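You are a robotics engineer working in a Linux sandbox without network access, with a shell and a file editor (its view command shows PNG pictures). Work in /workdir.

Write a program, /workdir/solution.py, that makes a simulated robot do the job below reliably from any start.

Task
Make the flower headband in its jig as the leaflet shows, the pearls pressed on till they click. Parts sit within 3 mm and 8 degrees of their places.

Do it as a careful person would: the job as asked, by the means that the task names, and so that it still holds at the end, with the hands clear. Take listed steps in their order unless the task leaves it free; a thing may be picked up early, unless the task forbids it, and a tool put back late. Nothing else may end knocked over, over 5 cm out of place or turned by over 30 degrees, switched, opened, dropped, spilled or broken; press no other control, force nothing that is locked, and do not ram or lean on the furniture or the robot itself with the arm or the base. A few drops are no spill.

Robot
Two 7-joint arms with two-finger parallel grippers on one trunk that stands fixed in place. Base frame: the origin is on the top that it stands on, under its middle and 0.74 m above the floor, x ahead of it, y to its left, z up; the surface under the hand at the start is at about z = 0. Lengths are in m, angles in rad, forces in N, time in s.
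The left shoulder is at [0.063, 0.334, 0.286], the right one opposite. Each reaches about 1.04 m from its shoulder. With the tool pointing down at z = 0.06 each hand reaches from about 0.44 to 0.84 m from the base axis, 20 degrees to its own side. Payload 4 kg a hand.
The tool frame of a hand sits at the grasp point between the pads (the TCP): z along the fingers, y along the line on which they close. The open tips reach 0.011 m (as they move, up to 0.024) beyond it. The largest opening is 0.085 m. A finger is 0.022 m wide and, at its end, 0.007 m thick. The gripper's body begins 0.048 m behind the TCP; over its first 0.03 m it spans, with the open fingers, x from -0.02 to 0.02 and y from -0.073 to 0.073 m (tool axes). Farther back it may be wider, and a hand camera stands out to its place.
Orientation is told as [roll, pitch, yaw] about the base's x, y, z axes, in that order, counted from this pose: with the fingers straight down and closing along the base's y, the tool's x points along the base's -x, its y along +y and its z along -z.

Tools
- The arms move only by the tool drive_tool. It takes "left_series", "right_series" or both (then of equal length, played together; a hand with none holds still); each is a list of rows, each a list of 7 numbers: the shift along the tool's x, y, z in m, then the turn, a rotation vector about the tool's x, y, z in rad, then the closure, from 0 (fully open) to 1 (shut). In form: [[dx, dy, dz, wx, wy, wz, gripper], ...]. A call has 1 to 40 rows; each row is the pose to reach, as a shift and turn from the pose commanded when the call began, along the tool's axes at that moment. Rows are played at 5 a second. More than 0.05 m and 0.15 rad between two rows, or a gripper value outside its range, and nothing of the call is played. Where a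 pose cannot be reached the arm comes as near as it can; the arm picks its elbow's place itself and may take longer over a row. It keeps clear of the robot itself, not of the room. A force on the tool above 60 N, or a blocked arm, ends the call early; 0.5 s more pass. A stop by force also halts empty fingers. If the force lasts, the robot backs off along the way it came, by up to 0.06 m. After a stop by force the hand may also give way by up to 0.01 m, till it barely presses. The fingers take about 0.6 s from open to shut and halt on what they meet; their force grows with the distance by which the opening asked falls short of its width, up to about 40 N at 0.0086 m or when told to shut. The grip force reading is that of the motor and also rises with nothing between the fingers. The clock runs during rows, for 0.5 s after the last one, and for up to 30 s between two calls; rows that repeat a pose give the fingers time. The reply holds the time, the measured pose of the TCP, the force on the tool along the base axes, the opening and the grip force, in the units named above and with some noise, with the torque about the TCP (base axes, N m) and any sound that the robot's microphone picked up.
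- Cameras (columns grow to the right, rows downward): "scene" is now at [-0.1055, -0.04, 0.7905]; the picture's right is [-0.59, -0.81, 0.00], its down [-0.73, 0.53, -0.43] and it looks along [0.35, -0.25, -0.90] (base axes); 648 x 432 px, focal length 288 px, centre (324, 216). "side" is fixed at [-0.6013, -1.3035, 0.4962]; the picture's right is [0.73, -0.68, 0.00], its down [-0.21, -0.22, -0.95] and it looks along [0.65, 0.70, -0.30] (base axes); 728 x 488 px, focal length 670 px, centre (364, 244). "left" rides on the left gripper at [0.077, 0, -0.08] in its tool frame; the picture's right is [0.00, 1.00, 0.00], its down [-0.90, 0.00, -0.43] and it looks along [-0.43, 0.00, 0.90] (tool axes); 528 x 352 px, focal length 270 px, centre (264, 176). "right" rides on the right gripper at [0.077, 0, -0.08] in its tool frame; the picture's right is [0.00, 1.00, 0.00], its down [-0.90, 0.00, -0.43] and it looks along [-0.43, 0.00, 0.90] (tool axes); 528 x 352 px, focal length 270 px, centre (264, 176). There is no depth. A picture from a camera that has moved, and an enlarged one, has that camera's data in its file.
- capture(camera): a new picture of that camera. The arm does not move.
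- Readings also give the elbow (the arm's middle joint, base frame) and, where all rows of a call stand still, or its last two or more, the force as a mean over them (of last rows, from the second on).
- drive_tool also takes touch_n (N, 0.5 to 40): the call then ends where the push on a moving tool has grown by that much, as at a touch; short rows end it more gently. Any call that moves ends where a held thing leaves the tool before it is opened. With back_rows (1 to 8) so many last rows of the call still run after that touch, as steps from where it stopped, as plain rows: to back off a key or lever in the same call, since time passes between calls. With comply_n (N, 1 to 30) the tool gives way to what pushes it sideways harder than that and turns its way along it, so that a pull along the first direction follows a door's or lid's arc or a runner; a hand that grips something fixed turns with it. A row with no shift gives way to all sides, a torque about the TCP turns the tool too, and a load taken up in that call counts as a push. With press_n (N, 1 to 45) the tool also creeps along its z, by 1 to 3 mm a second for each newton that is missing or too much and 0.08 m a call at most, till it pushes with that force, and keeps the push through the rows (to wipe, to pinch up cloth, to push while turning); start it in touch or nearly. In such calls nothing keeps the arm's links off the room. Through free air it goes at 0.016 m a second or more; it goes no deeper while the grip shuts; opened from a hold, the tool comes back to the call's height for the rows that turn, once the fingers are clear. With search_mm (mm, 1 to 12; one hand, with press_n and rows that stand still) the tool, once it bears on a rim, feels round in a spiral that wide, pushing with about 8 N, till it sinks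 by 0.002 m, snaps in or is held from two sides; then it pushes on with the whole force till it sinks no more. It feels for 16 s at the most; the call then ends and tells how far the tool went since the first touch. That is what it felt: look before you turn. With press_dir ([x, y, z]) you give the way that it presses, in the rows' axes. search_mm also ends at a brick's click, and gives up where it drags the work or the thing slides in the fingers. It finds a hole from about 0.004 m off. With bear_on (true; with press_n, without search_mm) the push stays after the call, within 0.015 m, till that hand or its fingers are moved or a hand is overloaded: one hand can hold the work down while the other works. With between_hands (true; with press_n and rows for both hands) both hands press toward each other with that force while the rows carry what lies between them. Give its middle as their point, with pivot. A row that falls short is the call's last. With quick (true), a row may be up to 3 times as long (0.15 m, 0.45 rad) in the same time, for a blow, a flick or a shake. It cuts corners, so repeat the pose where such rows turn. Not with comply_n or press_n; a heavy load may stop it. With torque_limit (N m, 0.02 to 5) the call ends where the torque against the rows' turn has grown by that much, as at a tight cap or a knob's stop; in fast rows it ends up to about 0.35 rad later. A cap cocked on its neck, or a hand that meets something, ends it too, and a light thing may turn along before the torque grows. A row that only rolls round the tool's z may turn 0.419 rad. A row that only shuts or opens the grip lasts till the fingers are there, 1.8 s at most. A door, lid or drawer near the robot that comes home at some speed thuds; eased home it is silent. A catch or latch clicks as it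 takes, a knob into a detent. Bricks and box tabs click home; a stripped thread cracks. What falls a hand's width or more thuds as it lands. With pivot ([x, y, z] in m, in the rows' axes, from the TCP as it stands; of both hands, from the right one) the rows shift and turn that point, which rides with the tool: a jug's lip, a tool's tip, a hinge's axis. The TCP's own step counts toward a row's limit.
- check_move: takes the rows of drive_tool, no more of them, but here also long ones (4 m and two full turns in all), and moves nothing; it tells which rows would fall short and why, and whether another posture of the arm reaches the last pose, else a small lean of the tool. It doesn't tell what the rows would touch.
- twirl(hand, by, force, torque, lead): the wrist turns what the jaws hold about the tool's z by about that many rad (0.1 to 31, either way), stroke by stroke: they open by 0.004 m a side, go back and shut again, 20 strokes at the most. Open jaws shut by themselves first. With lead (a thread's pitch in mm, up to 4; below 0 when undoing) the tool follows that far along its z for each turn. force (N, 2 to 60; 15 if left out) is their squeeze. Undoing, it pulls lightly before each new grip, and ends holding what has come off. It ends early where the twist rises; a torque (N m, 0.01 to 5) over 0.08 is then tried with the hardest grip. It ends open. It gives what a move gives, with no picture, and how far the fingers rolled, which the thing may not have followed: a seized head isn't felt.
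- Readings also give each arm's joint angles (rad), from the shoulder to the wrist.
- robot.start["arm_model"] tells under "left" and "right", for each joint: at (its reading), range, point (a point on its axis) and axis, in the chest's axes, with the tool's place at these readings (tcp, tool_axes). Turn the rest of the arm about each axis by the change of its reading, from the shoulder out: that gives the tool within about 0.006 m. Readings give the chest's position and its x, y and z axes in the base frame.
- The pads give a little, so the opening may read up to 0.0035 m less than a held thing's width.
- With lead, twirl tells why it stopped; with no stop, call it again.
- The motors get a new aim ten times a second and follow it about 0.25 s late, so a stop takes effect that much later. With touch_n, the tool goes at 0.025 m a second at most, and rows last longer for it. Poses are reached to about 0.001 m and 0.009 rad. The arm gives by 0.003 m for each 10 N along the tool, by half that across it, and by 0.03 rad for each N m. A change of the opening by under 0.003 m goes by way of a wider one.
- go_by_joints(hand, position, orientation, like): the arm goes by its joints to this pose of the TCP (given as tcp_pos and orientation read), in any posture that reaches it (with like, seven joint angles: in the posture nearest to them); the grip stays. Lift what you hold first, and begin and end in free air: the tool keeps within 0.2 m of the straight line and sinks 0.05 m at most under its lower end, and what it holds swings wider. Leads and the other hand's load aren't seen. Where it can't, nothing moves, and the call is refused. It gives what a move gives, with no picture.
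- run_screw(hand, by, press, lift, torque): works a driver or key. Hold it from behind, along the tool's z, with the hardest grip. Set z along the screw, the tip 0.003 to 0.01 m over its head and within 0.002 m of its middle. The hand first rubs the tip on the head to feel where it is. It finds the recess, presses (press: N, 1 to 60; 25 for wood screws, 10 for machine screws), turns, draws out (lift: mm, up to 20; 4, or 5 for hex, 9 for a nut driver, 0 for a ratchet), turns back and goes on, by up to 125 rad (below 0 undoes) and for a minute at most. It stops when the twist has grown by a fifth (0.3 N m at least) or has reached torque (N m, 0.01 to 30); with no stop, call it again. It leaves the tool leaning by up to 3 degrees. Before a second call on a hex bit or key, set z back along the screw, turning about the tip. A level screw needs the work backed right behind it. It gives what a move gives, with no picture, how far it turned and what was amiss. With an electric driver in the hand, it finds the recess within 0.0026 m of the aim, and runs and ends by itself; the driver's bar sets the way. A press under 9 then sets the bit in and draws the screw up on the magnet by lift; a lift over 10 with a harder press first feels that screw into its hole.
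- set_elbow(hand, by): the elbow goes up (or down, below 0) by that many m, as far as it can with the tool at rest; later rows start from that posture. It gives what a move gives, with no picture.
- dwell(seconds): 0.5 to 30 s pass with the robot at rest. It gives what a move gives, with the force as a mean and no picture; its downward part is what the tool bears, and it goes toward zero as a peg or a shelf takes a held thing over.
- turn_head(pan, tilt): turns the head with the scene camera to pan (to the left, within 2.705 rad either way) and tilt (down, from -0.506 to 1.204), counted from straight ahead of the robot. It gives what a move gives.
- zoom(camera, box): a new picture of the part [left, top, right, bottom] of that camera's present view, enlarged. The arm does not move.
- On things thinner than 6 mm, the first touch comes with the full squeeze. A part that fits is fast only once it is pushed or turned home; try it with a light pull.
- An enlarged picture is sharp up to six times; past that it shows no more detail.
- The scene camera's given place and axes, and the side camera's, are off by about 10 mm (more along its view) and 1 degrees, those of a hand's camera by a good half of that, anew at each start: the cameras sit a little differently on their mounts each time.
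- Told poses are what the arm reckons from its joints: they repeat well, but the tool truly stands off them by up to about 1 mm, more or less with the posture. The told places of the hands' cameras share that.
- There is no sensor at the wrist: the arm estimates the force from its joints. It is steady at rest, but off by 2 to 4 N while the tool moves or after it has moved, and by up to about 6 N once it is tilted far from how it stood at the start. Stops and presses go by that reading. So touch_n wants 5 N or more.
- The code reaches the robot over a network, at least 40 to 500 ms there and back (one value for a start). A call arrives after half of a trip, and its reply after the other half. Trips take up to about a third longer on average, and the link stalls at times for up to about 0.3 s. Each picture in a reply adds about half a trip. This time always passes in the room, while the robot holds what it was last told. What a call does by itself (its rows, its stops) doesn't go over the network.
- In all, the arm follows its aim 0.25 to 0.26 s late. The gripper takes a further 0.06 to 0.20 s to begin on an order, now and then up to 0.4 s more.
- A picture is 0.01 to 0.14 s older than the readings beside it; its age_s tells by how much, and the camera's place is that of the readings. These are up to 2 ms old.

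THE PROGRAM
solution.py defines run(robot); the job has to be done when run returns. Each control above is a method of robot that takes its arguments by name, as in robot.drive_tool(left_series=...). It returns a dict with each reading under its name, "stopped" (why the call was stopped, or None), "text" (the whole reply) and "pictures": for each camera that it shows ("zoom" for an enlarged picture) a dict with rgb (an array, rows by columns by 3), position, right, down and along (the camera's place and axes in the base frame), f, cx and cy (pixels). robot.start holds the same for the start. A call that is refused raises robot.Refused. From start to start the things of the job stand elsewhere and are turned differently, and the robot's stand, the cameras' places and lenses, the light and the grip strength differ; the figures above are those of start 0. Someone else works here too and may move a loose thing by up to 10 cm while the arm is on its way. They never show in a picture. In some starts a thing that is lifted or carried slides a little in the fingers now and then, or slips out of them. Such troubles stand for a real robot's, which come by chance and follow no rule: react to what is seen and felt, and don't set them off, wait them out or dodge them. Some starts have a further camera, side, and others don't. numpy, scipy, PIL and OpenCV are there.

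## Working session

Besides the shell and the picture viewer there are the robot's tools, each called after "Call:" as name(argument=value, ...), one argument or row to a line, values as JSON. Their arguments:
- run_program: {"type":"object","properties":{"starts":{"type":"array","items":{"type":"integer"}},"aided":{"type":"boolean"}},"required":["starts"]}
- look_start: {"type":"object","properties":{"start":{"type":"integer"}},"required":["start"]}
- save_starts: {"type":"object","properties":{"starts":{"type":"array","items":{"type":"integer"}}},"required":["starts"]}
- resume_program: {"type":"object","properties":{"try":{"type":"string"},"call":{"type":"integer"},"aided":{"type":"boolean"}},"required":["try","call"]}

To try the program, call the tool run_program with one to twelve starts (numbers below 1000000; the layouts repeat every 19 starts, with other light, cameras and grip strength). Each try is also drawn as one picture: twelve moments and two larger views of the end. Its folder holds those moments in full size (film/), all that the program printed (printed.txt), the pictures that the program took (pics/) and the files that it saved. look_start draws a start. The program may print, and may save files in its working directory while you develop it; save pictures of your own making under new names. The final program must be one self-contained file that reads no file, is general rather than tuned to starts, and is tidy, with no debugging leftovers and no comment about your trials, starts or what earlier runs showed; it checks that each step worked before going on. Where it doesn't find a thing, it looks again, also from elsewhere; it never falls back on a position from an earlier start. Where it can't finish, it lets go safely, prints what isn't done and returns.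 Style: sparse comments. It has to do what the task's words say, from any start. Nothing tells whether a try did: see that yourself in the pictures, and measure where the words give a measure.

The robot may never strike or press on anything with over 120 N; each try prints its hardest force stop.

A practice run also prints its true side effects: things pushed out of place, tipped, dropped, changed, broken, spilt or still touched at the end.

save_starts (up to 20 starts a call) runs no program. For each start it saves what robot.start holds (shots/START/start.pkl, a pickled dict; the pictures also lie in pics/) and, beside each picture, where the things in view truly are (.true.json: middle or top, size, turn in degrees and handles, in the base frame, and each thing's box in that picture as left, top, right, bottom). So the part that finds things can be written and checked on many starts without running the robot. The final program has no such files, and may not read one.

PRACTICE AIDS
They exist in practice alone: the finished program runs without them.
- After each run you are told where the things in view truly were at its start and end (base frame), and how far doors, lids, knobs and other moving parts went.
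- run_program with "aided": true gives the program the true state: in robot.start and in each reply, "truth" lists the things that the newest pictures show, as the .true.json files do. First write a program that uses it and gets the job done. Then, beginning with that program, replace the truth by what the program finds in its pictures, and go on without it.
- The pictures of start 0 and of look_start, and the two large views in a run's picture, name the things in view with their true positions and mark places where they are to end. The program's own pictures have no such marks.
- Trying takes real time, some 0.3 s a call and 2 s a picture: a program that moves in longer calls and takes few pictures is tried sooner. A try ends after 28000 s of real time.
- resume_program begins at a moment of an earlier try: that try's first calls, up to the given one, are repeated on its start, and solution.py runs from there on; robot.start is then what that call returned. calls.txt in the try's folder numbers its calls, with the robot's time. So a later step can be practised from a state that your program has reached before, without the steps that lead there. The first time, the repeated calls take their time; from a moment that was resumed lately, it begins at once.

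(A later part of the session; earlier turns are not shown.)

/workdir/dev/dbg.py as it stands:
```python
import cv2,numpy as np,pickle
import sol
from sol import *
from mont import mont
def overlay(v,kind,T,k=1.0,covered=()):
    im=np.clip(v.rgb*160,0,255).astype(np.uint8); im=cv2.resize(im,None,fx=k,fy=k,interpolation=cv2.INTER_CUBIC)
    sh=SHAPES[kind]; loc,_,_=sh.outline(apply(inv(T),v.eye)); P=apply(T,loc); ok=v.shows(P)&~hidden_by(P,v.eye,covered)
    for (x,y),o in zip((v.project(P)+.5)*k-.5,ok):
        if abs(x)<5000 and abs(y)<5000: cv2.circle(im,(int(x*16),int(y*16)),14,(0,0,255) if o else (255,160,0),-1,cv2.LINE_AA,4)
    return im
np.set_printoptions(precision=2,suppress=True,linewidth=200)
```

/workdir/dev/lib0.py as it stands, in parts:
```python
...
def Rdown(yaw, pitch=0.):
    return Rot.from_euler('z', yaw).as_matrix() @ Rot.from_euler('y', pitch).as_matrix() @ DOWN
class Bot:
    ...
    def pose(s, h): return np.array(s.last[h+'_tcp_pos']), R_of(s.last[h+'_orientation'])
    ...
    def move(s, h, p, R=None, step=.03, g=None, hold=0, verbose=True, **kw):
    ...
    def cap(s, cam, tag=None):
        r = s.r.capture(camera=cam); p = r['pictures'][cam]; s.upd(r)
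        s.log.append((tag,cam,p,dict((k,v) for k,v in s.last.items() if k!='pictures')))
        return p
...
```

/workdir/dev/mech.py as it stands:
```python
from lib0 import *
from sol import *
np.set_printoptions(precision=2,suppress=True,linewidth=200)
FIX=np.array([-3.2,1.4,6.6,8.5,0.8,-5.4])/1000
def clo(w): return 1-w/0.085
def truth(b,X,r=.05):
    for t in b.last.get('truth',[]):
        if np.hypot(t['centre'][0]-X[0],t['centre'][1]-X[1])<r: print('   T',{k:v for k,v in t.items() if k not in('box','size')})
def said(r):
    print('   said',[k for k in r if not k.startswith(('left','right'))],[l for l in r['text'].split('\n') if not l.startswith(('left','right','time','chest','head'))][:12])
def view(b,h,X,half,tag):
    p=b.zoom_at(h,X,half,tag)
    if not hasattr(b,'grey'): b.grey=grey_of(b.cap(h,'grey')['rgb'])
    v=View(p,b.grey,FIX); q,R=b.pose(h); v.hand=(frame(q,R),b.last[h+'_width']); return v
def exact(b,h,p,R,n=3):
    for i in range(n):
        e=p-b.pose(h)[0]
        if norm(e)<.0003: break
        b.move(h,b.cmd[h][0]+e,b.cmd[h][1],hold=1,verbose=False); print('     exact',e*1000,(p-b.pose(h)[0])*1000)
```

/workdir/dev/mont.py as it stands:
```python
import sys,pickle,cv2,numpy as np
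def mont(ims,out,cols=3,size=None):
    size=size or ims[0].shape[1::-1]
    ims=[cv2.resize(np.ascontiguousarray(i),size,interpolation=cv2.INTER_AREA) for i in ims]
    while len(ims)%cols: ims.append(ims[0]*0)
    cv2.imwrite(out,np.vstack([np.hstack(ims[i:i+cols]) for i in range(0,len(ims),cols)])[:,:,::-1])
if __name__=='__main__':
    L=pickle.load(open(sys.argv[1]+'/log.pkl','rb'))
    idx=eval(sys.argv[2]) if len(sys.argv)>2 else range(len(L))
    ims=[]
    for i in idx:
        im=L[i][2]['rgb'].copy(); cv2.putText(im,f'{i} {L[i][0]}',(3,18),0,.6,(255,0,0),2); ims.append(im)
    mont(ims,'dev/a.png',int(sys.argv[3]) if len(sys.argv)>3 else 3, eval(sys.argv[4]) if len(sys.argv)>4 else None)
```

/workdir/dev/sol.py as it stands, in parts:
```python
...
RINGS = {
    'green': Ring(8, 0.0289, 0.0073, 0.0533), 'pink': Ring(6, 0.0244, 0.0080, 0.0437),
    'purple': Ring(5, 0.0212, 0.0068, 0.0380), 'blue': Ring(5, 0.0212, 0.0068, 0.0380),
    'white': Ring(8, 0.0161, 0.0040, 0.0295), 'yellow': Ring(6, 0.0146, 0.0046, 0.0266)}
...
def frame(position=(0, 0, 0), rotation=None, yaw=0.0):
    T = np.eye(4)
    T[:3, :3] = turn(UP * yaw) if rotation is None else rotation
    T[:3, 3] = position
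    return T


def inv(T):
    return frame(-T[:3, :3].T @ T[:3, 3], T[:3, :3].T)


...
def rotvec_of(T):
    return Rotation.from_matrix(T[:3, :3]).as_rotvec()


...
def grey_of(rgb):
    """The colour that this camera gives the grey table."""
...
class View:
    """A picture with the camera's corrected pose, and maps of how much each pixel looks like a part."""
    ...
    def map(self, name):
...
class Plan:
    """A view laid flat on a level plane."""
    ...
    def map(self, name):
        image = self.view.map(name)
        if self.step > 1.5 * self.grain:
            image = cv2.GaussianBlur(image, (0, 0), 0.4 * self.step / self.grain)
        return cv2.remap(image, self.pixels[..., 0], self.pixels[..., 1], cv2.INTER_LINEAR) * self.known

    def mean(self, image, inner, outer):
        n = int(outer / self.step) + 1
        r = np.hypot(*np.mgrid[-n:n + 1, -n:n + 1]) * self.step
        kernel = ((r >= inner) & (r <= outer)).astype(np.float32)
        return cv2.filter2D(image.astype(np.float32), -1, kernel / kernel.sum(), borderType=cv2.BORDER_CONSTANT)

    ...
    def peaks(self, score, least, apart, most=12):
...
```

```bash
cd /workdir; grep -v "petal ring" runs/009_start1/printed.txt | cut -c1-210 | head -75; python3 dev/mont.py runs/009_start1 "[1,2,3,4,5,6,7,8,10,12,16,17]" 4 "(396,264)"
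```

```text
move right t=140.5 real=0.7 n=1 err=[-0.1  0.   0.4] aerr=[0. 0. 0.] F=[-0.8, 1.1, -0.9] w=0.0344 gf=0.2 stop=None pics=[] q=[-0.234, 0.972, -1.522, 2.124, 1.072, 1.232, -0.206]
move right t=143.0 real=1.6 n=9 err=[-0.2  0.6  0.1] aerr=[-0.    0.    0.01] F=[-0.3, 0.0, 0.4] w=0.0296 gf=0.1 stop=None pics=[] q=[0.353, 1.162, -1.307, 1.41, 1.117, 1.398, -0.093]
[390.04 101.03  26.  ] 0.9722222222222222
move right t=145.4 real=1.2 n=5 err=[-0.3 -0.  -0. ] aerr=[0. 0. 0.] F=[-0.6, -0.4, -0.3] w=0.0296 gf=0.0 stop=None pics=[] q=[0.356, 1.237, -1.255, 1.454, 1.189, 1.316, -0.133]
 at [389.99 103.02  28.19] 0.7361111111111112
move right t=147.4 real=1.7 n=3 err=[-0.2 -0.   0.2] aerr=[0. 0. 0.] F=[-1.2, 0.2, 0.1] w=0.0156 gf=43.4 stop=None pics=[] q=[0.356, 1.236, -1.257, 1.454, 1.189, 1.316, -0.133]
G [ 0.03  0.24 20.6 ]
move right t=149.3 real=2.2 n=6 err=[0.2 0.1 0.2] aerr=[0. 0. 0.] F=[0.0, 0.6, -0.5] w=0.0156 gf=43.3 stop=None pics=[] q=[0.353, 1.157, -1.29, 1.417, 1.112, 1.381, -0.091]
 held [-0.2   2.81  3.59] 0.7878787878787878
   T {'name': 'snap pearl', 'centre': [0.39, 0.101, 0.077], 'yaw': 101.0, 'tilt': 0, 'foot_top_z': [0.07, 0.084]}
   T {'name': 'pearl board', 'centre': [0.39, 0.101, 0.012], 'yaw': -80.0, 'tilt': 0, 'foot_top_z': [0.0, 0.024]}
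move right t=152.0 real=2.3 n=8 err=[ 0.3 -0.2  0.2] aerr=[ 0. -0.  0.] F=[0.2, 0.3, 0.0] w=0.0156 gf=42.6 stop=None pics=[] q=[-0.227, 0.983, -1.508, 2.124, 1.08, 1.227, -0.216]
move right t=153.5 real=1.4 n=4 err=[-0.4  0.   0.2] aerr=[-0. -0. -0.] F=[-1.7, -0.3, 0.6] w=0.0156 gf=43.2 stop=None pics=[] q=[-0.183, 1.045, -1.415, 2.168, 1.192, 1.168, -0.288]
 over [0.25 2.96 4.51] 0.7272727272727273
   T {'name': 'snap pearl', 'centre': [0.326, -0.128, 0.055], 'yaw': 101.0, 'tilt': 0, 'foot_top_z': [0.048, 0.062]}
7 [-0.2   0.04  7.1 ] [-1.0, -0.6, 0.3] 0.0156 [] []
6 [-0.3   0.14  6.3 ] [-0.3, 0.2, -0.1] 0.0156 [] []
5 [-0.2   0.04  5.2 ] [-0.4, 0.2, 0.1] 0.0156 [] []
4 [-0.    0.24  4.1 ] [-1.2, 0.3, -0.8] 0.0156 [] []
3 [-0.    0.24  3.  ] [-1.0, -0.1, -0.2] 0.0156 [] []
   T {'name': 'snap pearl', 'centre': [0.326, -0.128, 0.048], 'yaw': 101.0, 'tilt': 0, 'foot_top_z': [0.041, 0.055]}
2 [-0.2   0.44  1.9 ] [-0.2, -0.4, -0.1] 0.0156 [] []
   T {'name': 'snap pearl', 'centre': [0.326, -0.128, 0.047], 'yaw': 101.0, 'tilt': 0, 'foot_top_z': [0.04, 0.054]}
1 [-0.    0.34  1.2 ] [-0.6, 0.5, 0.7] 0.0156 [] []
   T {'name': 'snap pearl', 'centre': [0.326, -0.128, 0.046], 'yaw': 101.0, 'tilt': 0, 'foot_top_z': [0.04, 0.053]}
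0 [0.1  0.44 1.  ] [-1.3, 0.0, 2.4] 0.0156 [] []
   T {'name': 'snap pearl', 'centre': [0.327, -0.128, 0.046], 'yaw': 101.0, 'tilt': 0, 'foot_top_z': [0.039, 0.053]}
-1 [ 0.2  -0.06  0.2 ] [-0.5, -0.5, 3.5] 0.0156 ['heard: snap'] ['heard']
   T {'name': 'snap pearl', 'centre': [0.327, -0.128, 0.045], 'yaw': 101.0, 'tilt': 0, 'foot_top_z': [0.038, 0.052]}
-2 [ 0.3  -0.06  0.2 ] [-0.9, -0.7, 6.1] 0.0156 [] []
   T {'name': 'snap pearl', 'centre': [0.327, -0.128, 0.045], 'yaw': 101.0, 'tilt': 0, 'foot_top_z': [0.038, 0.052]}
-3 [0.3  0.04 0.1 ] [-1.2, -0.9, 8.8] 0.0156 [] []
   T {'name': 'snap pearl', 'centre': [0.327, -0.128, 0.045], 'yaw': 101.0, 'tilt': 0, 'foot_top_z': [0.038, 0.052]}
-4 [0.4  0.04 0.1 ] [-1.5, -1.2, 11.2] 0.0156 [] []
   T {'name': 'snap pearl', 'centre': [0.327, -0.128, 0.045], 'yaw': 101.0, 'tilt': 0, 'foot_top_z': [0.038, 0.052]}
-5 [0.5  0.14 0.1 ] [-2.5, -1.8, 14.0] 0.0156 [] []
   T {'name': 'snap pearl', 'centre': [0.327, -0.128, 0.045], 'yaw': 101.0, 'tilt': 0, 'foot_top_z': [0.038, 0.052]}
-6 [0.5  0.24 0.1 ] [-0.6, -2.1, 16.0] 0.0156 [] []
   T {'name': 'snap pearl', 'centre': [0.327, -0.128, 0.045], 'yaw': 101.0, 'tilt': 0, 'foot_top_z': [0.038, 0.052]}
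-7 [0.5  0.24 0.1 ] [-0.5, -2.1, 15.7] 0.0156 [] []
   T {'name': 'snap pearl', 'centre': [0.327, -0.128, 0.045], 'yaw': 101.0, 'tilt': 0, 'foot_top_z': [0.038, 0.052]}
-8 [0.5  0.34 0.  ] [-1.0, -3.3, 20.9] 0.0156 [] []
   T {'name': 'snap pearl', 'centre': [0.327, -0.128, 0.045], 'yaw': 101.0, 'tilt': 0, 'foot_top_z': [0.038, 0.052]}
move right t=176.3 real=2.5 n=2 err=[-0.4  0.   0.2] aerr=[-0. -0. -0.] F=[0.2, -0.3, 0.4] w=0.0156 gf=42.4 stop=None pics=[] q=[-0.173, 1.056, -1.386, 2.176, 1.22, 1.147, -0.305]
move right t=178.1 real=2.2 n=3 err=[-0.4  0.1  0.2] aerr=[-0. -0. -0.] F=[0.6, 0.4, 0.0] w=0.0264 gf=0.0 stop=None pics=[] q=[-0.173, 1.056, -1.386, 2.176, 1.22, 1.147, -0.305]
move right t=179.8 real=1.4 n=5 err=[0.2 0.1 0.2] aerr=[ 0. -0. -0.] F=[-0.2, 0.3, 0.0] w=0.0264 gf=0.1 stop=None pics=[] q=[-0.234, 0.962, -1.524, 2.11, 1.051, 1.239, -0.197]
   T {'name': 'snap pearl', 'centre': [0.326, -0.128, 0.045], 'yaw': 101.0, 'tilt': 0, 'foot_top_z': [0.038, 0.052]}
```

View /workdir/dev/a.png

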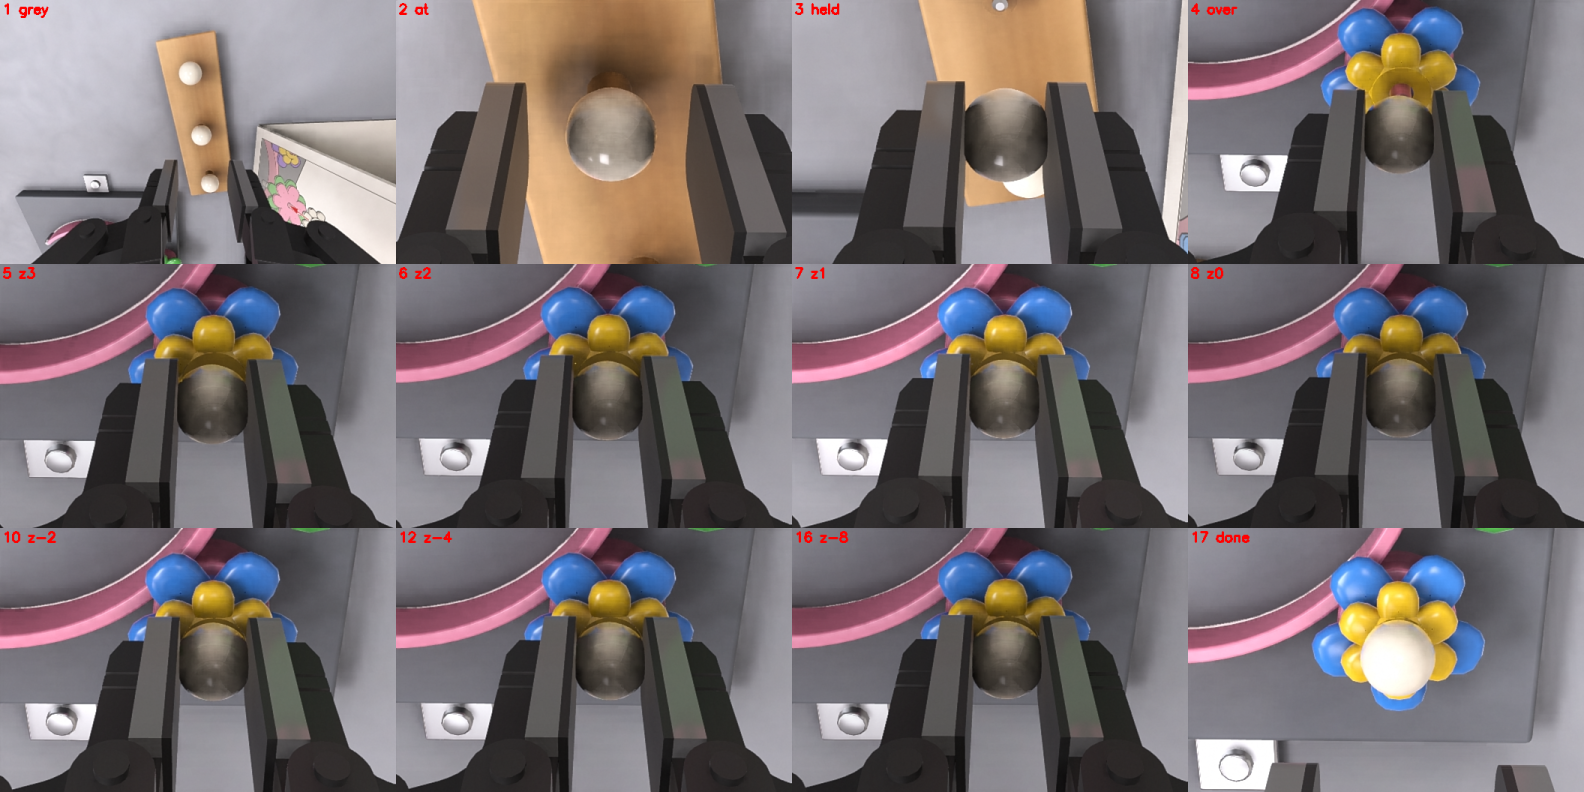

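```bash
cd /workdir; python3 - <<'E'
import cv2,numpy as np
ims=[cv2.resize(cv2.imread(f'shots/{s}/pics/000_{c}.png'),(900,600)) for s in (6,25) for c in ('scene','side')]
cv2.imwrite('dev/a.png',np.vstack([np.hstack(ims[:2]),np.hstack(ims[2:])]))
E
cd dev; python3 t6.py 2>&1 | cut -c1-150 | head -19
```

```text
Traceback (most recent call last):
  File "/workdir/dev/t6.py", line 7, in <module>
    s=pickle.load(open(f'shots/{i}/start.pkl','rb')); p=s['pictures']['scene']; t0=time.time()
                  ~~~~^^^^^^^^^^^^^^^^^^^^^^^^^^^^^
FileNotFoundError: [Errno 2] No such file or directory: 'shots/0/start.pkl'
```

View /workdir/dev/a.png

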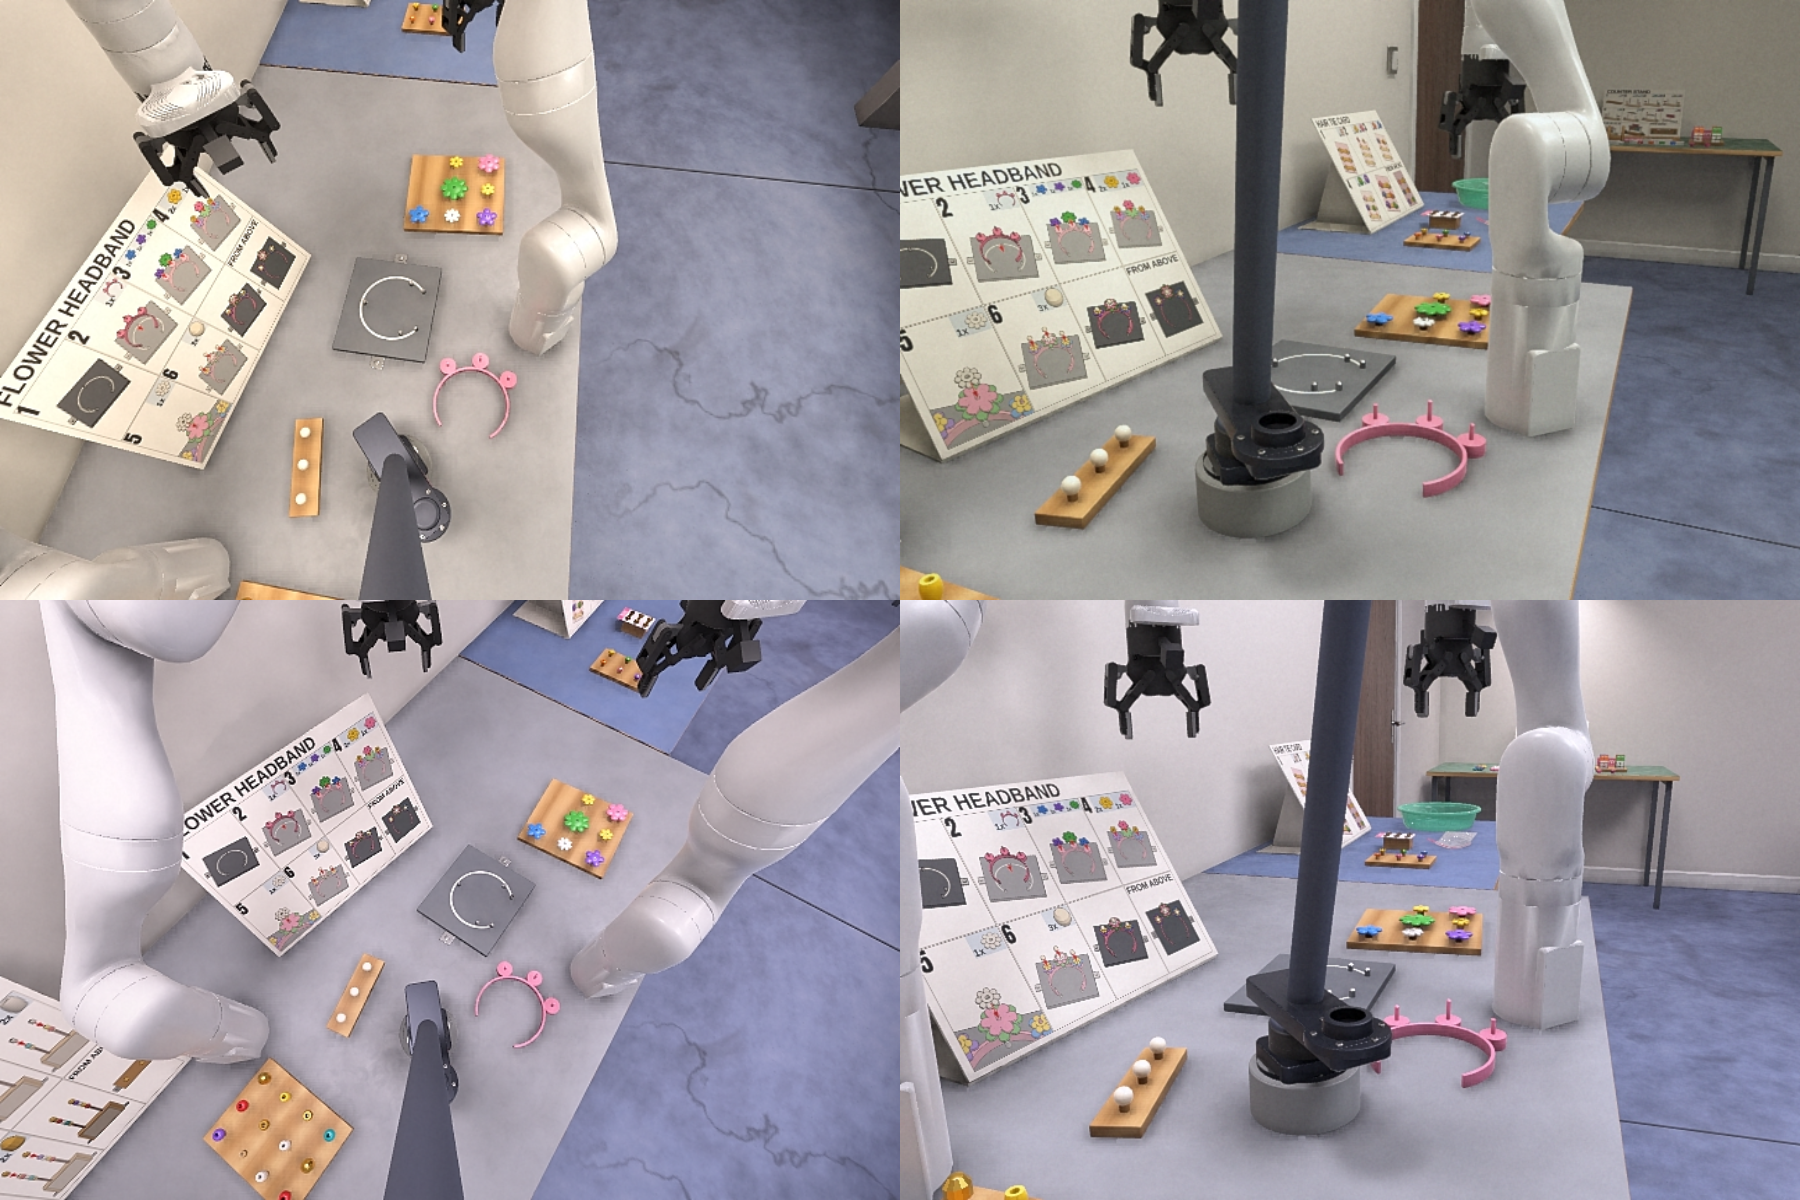

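```bash
cd /workdir; cat > dev/t8.py <<'E'
from dbg import *
FIX=np.array([-3.2,1.4,6.6,8.5,0.8,-5.4])/1000
L=pickle.load(open('runs/005_start1/log.pkl','rb'))
g=grey_of(L[9][2]['rgb']); print(g)
v=View(L[15][2],g,FIX)
plan=Plan(v,.023,[.293,-.26],.05,.001); like=plan.map('white'); ring=RINGS['white']
inner = plan.mean(like, 0.0045, 0.68 * ring.tip); score = inner - plan.mean(like, 1.15 * ring.tip, 1.5 * ring.tip)
print(score.max(),like.max())
s2=np.minimum(score / 0.5, 1) * (plan.mean(plan.known, 0, 1.2 * ring.tip) > 0.95)
print(plan.peaks(s2,.3,ring.tip))
cv2.imwrite('dev/a.png',cv2.resize(np.hstack([like/2,score,s2]),None,fx=4,fy=4)*255)
E
python3 dev/t8.py; python3 dev/t6.py 2>&1 | cut -c1-150 | head -19
cat > solution.py <<'E'
import sys; sys.path.insert(0,'/workdir/dev')
from mech import *
def run(robot):
    b = Bot(robot); h='right'
    for y in (0,1.2,2.4,3.6,4.8):
        b.move(h,[.35,-.3,.3],Rdown(y),hold=1,verbose=False)
        p=b.cap(h); q,R=b.pose(h); v=View(p,np.ones(3))
        print(y,(R.T@(p['position']-q))*1000,(p['position']-q-R@[.077,0,-.0804])*1000, np.degrees(rotvec_of(inv(frame(q,R))@v.told)))
    print(robot.set_elbow(hand=h,by=.3)['text'])
    print(robot.check_move(right_series=[[0,0,0,0,0,0,0],[0,0,.6,0,0,0,0]]))
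    print(robot.check_move(right_series=[[0,0,0,0,0,0,0],[0,0,.01,0,0,0,0]]))
E
```

```text
[152.78 152.   160.81]
1.3826953 1.4940759
[(1.0, array([ 0.29, -0.27,  0.02])), (1.0, array([ 0.3 , -0.26,  0.02])), (1.0, array([ 0.29, -0.25,  0.02])), (0.5367077589035034, array([ 0.31, -0.23,  0.02]))]
0 jig 1 0.93 [ 0.257 -0.488] 4 leaf 1.00 [ 0.2  -0.06] -12 band 0.90/1 gr: pi: pu: bl: wh: ye: pe:0.43,0.41,0.35 1.3s
1 jig 1 1.35 [ 0.268 -0.071] 4 leaf 1.00 [ 0.18 -0.04] 1 band 0.98/1 gr:0.41 pi:0.53 pu:0.59 bl:0.50 wh: ye:0.28 pe:0.77,0.71,0.66 1.2s
2 jig 1 0.73 [ 0.257 -0.484] 2 leaf 0.99 [ 0.19 -0.13] 6 band 0.58/-2 gr: pi: pu:0.29 bl:0.26 wh: ye: pe:0.39,0.36,0.29 1.2s
3 jig 1 1.12 [ 0.277 -0.074] 2 leaf 0.99 [0.23 0.05] 9 band 0.84/-0 gr: pi:0.34 pu:0.35 bl:0.25 wh: ye: pe:0.38,0.36,0.35 1.1s
4 jig 1 1.15 [0.284 0.023] 4 leaf 1.00 [0.22 0.03] -7 band 0.99/1 gr:0.32 pi:0.48 pu:0.62 bl:0.51 wh: ye:0.29 pe:0.64,0.55,0.51 1.1s
5 jig 1 1.05 [0.212 0.062] 2 leaf 1.00 [ 0.23 -0.01] -1 band 0.96/0 gr:0.54 pi:0.38 pu:0.56 bl:0.48 wh: ye:0.33 pe:0.51,0.50,0.39 1.1s
6 jig 1 1.29 [ 0.236 -0.169] 44 leaf 1.00 [0.21 0.12] -7 band 0.78/-1 gr:0.43 pi: pu:0.55 bl:0.55 wh: ye:0.30 pe:1.11,1.10,1.07 1.1s
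7 jig 1 1.07 [0.241 0.007] 2 leaf 0.91 [ 0.2  -0.04] 10 band 0.91/-1 gr:0.55! pi: pu:0.51! bl:0.43! wh: ye:0.39! pe:0.58!,0.57!,0.56! 1.1s
8 jig 1 1.22 [ 0.278 -0.373] 4 leaf 0.97 [ 0.17 -0.1 ] -2 band 0.66/3 gr: pi: pu: bl:0.29 wh: ye: pe:0.51,0.46,0.45 1.1s
9 jig 1 1.25 [ 0.29 -0.08] 0 leaf 1.00 [ 0.22 -0.05] -8 band 0.90/0 gr:0.48 pi: pu:0.50 bl:0.34 wh: ye: pe:0.67,0.63,0.52 1.1s
10 jig 1 0.71 [ 0.295 -0.169] 4 leaf 0.98 [ 0.24 -0.06] -10 band 0.97/0 gr: pi: pu:0.54 bl:0.39 wh: ye: pe:0.52,0.51,0.49 1.3s
11 jig 1 1.08 [0.286 0.11 ] 4 leaf 0.95 [ 0.19 -0.06] -1 band 0.81/2 gr:0.35 pi:0.46 pu:0.56 bl:0.43 wh: ye:0.28 pe:0.43,0.32,0.27 1.2s
12 jig 1 1.17 [ 0.265 -0.374] 0 leaf 1.00 [ 0.2  -0.02] -9 band 0.85/0 gr: pi: pu: bl:0.32 wh: ye: pe:0.73,0.66,0.65 1.2s
13 jig 1 1.16 [0.259 0.113] 2 leaf 1.00 [ 0.13 -0.08] -7 band 0.96/2 gr:0.60 pi:0.50 pu:0.61 bl:0.51 wh: ye:0.38 pe:0.40,0.37 1.1s
14 jig 1 1.21 [ 0.268 -0.272] 4 leaf 1.00 [ 0.22 -0.04] -4 band 0.58/3 gr: pi: pu: bl:0.37 wh: ye: pe:0.59,0.55,0.54 1.1s
15 jig 1 1.24 [ 0.29  -0.395] 0 leaf 1.00 [ 0.22 -0.08] 3 band 0.77/0 gr: pi: pu: bl:0.39 wh: ye: pe:0.78,0.72,0.61 1.1s
16 jig 1 1.33 [ 0.274 -0.398] -2 leaf 1.00 [ 0.25 -0.13] 6 band 0.88/-3 gr:0.46 pi: pu:0.50 bl:0.43 wh: ye: pe:0.60,0.59,0.53 1.5s
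17 jig 1 1.28 [ 0.266 -0.073] 2 leaf 0.99 [0.21 0.  ] 3 band 0.92/1 gr:0.38 pi:0.35 pu:0.51 bl:0.43 wh: ye: pe:0.67,0.64,0.63 1.4s
18 jig 1 1.07 [ 0.265 -0.064] 2 leaf 1.00 [0.21 0.06] 6 band 0.84/1 gr:0.33 pi:0.41 pu:0.47 bl:0.32 wh: ye: pe:0.51,0.50,0.49 1.4s[ WARN:0@0.469] global loadsave.cpp:1063 imwrite_ Unsupported depth image for selected encoder is fallbacked to CV_8U.
```

Call:
run_program(
  starts=[7],
  aided=true,
)

```text
start 7: the program ran to its end; ended at 14 s after 13 calls; force stops 0; side effects: none; picture: runs/010_start7/film.png
truly, at the start (base frame, m): headband middle [0.214, 0.283, 0.019], turned 155.0 degrees; leaf ring middle [0.278, -0.249, 0.023], turned -82.0 degrees; large petal ring middle [0.219, -0.326, 0.023], turned -82.0 degrees; small petal ring middle [0.269, -0.181, 0.023], turned -82.0 degrees; medium petal ring middle [0.2, -0.191, 0.023], turned -82.0 degrees; small petal ring middle [0.287, -0.316, 0.023], turned -82.0 degrees; medium petal ring middle [0.335, -0.172, 0.023], turned -82.0 degrees; small petal ring middle [0.209, -0.258, 0.023], turned -82.0 degrees; snap pearl middle [0.384, 0.349, 0.027], turned 99.0 degrees; snap pearl middle [0.391, 0.3, 0.027], turned 99.0 degrees; snap pearl middle [0.399, 0.25, 0.027], turned 99.0 degrees; leaflet middle [0.57, 0.017, 0.133], turned -80.0 degrees; pearl board middle [0.391, 0.3, 0.012], turned -81.0 degrees; petal board middle [0.275, -0.249, 0.013], turned -82.0 degrees; screw finial middle [0.382, 0.515, 0.03], turned 90.0 degrees; round bead middle [0.382, 0.565, 0.028], turned -90.0 degrees
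truly, at the end (base frame, m): headband middle [0.214, 0.283, 0.019], turned 155.0 degrees; leaf ring middle [0.278, -0.249, 0.023], turned -82.0 degrees; large petal ring middle [0.219, -0.326, 0.023], turned -82.0 degrees; small petal ring middle [0.269, -0.181, 0.023], turned -82.0 degrees; medium petal ring middle [0.2, -0.191, 0.023], turned -82.0 degrees; small petal ring middle [0.287, -0.316, 0.023], turned -82.0 degrees; medium petal ring middle [0.335, -0.172, 0.023], turned -82.0 degrees; small petal ring middle [0.209, -0.258, 0.023], turned -82.0 degrees; snap pearl middle [0.384, 0.349, 0.027], turned 99.0 degrees; snap pearl middle [0.391, 0.3, 0.027], turned 99.0 degrees; snap pearl middle [0.399, 0.25, 0.027], turned 99.0 degrees; pearl board middle [0.391, 0.3, 0.012], turned -81.0 degrees; leaflet middle [0.57, 0.017, 0.133], turned -80.0 degrees; petal board middle [0.275, -0.249, 0.013], turned -82.0 degrees; screw finial middle [0.382, 0.515, 0.03], turned 90.0 degrees; round bead middle [0.382, 0.565, 0.028], turned -90.0 degrees
'size': [0.018, 0.018, 0.015], 'yaw': -90.0, 'tilt': 0, 'foot_top_z': [0.02, 0.035]}], 'pictures': {}}
{'stopped': None, 'text': 'every row is in reach', 'every row is in reach': '', 'truth': [{'name': 'headband', 'centre': [0.214, 0.283, 0.019], 'size': [0.136, 0.139, 0.038], 'yaw': 155.0, 'tilt': 0, 'foot_top_z': [0.0, 0.038]}, {'name': 'leaf ring', 'centre': [0.278, -0.249, 0.023], 'size': [0.056, 0.053, 0.006], 'yaw': -82.0, 'tilt': 0, 'foot_top_z': [0.02, 0.026]}, {'name': 'large petal ring', 'centre': [0.219, -0.326, 0.023], 'size': [0.046, 0.044, 0.006], 'yaw': -82.0, 'tilt': 0, 'foot_top_z': [0.02, 0.026]}, {'name': 'small petal ring', 'centre': [0.269, -0.181, 0.023], 'size': [0.031, 0.029, 0.006], 'yaw': -82.0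, 'tilt': 0, 'foot_top_z': [0.02, 0.026]}, {'name': 'medium petal ring', 'centre': [0.2, -0.191, 0.023], 'size': [0.04, 0.038, 0.006], 'yaw': -82.0, 'tilt': 0, 'foot_top_z': [0.02, 0.026]}, {'name': 'small petal ring', 'centre': [0.287, -0.316, 0.023], 'size': [0.028, 0.026, 0.006], 'yaw': -82.0, 'tilt': 0, 'foot_top_z': [0.02, 0.026]}, {'name': 'medium petal ring', 'centre': [0.335, -0.172, 0.023], 'size': [0.04, 0.038, 0.006], 'yaw': -82.0, 'tilt': 0, 'foot_top_z': [0.02, 0.026]}, {'name': 'small petal ring', 'centre': [0.209, -0.258, 0.023], 'size': [0.028, 0.026, 0.006], 'yaw': -82.0, 'tilt': 0, 'foot_top_z': [0.02, 0.026]}, {'name': 'snap pearl', 'centre': [0.384, 0.349, 0.027], 'size': [0.016, 0.016, 0.014], 'yaw': 99.0, 'tilt': 0, 'foot_top_z': [0.02, 0.034]}, {'name': 'snap pearl', 'centre': [0.391, 0.3, 0.027], 'size': [0.016, 0.016, 0.014], 'yaw': 99.0, 'tilt': 0, 'foot_top_z': [0.02, 0.034]}, {'name': 'snap pearl', 'centre': [0.399, 0.25, 0.027], 'size': [0.016, 0.016, 0.014], 'yaw': 99.0, 'tilt': 0, 'foot_top_z': [0.02, 0.034]}, {'name': 'pearl board', 'centre': [0.391, 0.3, 0.012], 'size': [0.15, 0.045, 0.024], 'yaw': -81.0, 'tilt': 0, 'foot_top_z': [0.0, 0.024]}, {'name': 'leaflet', 'centre': [0.57, 0.017, 0.133], 'size': [0.42, 0.193, 0.265], 'yaw': -80.0, 'tilt': 0, 'foot_top_z': [0.0, 0.265]}, {'name': 'petal board', 'centre': [0.275, -0.249, 0.013], 'size': [0.19, 0.2, 0.025], 'yaw': -82.0, 'tilt': 0, 'foot_top_z': [0.0, 0.025]}, {'name': 'screw finial', 'centre': [0.382, 0.515, 0.03], 'size': [0.019, 0.019, 0.02], 'yaw': 90.0, 'tilt': 0, 'foot_top_z': [0.02, 0.04]}, {'name': 'round bead', 'centre': [0.382, 0.565, 0.028], 'size': [0.018, 0.018, 0.015], 'yaw': -90.0, 'tilt': 0, 'foot_top_z': [0.02, 0.035]}], 'pictures': {}}
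```

```bash
cd /workdir; cut -c1-700 runs/010_start7/printed.txt | grep -v "^left"
```

```text
0 [ 77.1    0.05 -80.3 ] [-0.1   0.05 -0.1 ] [-19.96 -19.9   88.31]
1.2 [ 77.15   0.65 -80.41] [-0.66  0.1   0.01] [-19.92 -19.95  88.41]
2.4 [ 76.54   0.4  -80.61] [-0.37  0.49  0.21] [-19.98 -19.83  88.4 ]
3.6 [ 76.74   0.44 -80.41] [-0.42  0.28  0.  ] [-19.99 -19.96  88.42]
4.8 [ 77.05   0.52 -80.21] [-0.52 -0.02 -0.2 ] [-20.   -19.97  88.43]
time_s: 13.3
right_tcp_pos: [0.3468, -0.2976, 0.2986]
right_orientation: [-0.007, 0.0, 1.501]
right_ft_force: [0.3, -0.2, -0.7]
right_moment: [0.0, -0.08, -0.01]
right_width: 0.0852
right_finger_force: 0.0
right_joint angles: [2.429, -1.154, 0.789, 1.937, 0.826, 2.046, 3.058]
right_elbow: [0.3541, -0.5752, 0.46]
right hand out of reach, approached as far as the arm can: row 1
chest position: [-0.0, -0.0002, 0.2858]
chest axes: [[1.0, 0.0, 0.0], [0.0, 1.0, 0.0], [0.0, 0.0, 1.0]]
head pan, tilt: [-0.239, 1.201]
{'stopped': None, 'text': 'every row is in reach', 'every row is in reach': '', 'truth': [{'name': 'headband', 'centre': [0.214, 0.283, 0.019], 'size': [0.136, 0.139, 0.038], 'yaw': 155.0, 'tilt': 0, 'foot_top_z': [0.0, 0.038]}, {'name': 'leaf ring', 'centre': [0.278, -0.249, 0.023], 'size': [0.056, 0.053, 0.006], 'yaw': -82.0, 'tilt': 0, 'foot_top_z': [0.02, 0.026]}, {'name': 'large petal ring', 'centre': [0.219, -0.326, 0.023], 'size': [0.046, 0.044, 0.006], 'yaw': -82.0, 'tilt': 0, 'foot_top_z': [0.02, 0.026]}, {'name': 'small petal ring', 'centre': [0.269, -0.181, 0.023], 'size': [0.031, 0.029, 0.006], 'yaw': -82.0, 'tilt': 0, 'foot_top_z': [0.02, 0.026]}, {'name': 'medium petal ring', '
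{'stopped': None, 'text': 'every row is in reach', 'every row is in reach': '', 'truth': [{'name': 'headband', 'centre': [0.214, 0.283, 0.019], 'size': [0.136, 0.139, 0.038], 'yaw': 155.0, 'tilt': 0, 'foot_top_z': [0.0, 0.038]}, {'name': 'leaf ring', 'centre': [0.278, -0.249, 0.023], 'size': [0.056, 0.053, 0.006], 'yaw': -82.0, 'tilt': 0, 'foot_top_z': [0.02, 0.026]}, {'name': 'large petal ring', 'centre': [0.219, -0.326, 0.023], 'size': [0.046, 0.044, 0.006], 'yaw': -82.0, 'tilt': 0, 'foot_top_z': [0.02, 0.026]}, {'name': 'small petal ring', 'centre': [0.269, -0.181, 0.023], 'size': [0.031, 0.029, 0.006], 'yaw': -82.0, 'tilt': 0, 'foot_top_z': [0.02, 0.026]}, {'name': 'medium petal ring', '
```

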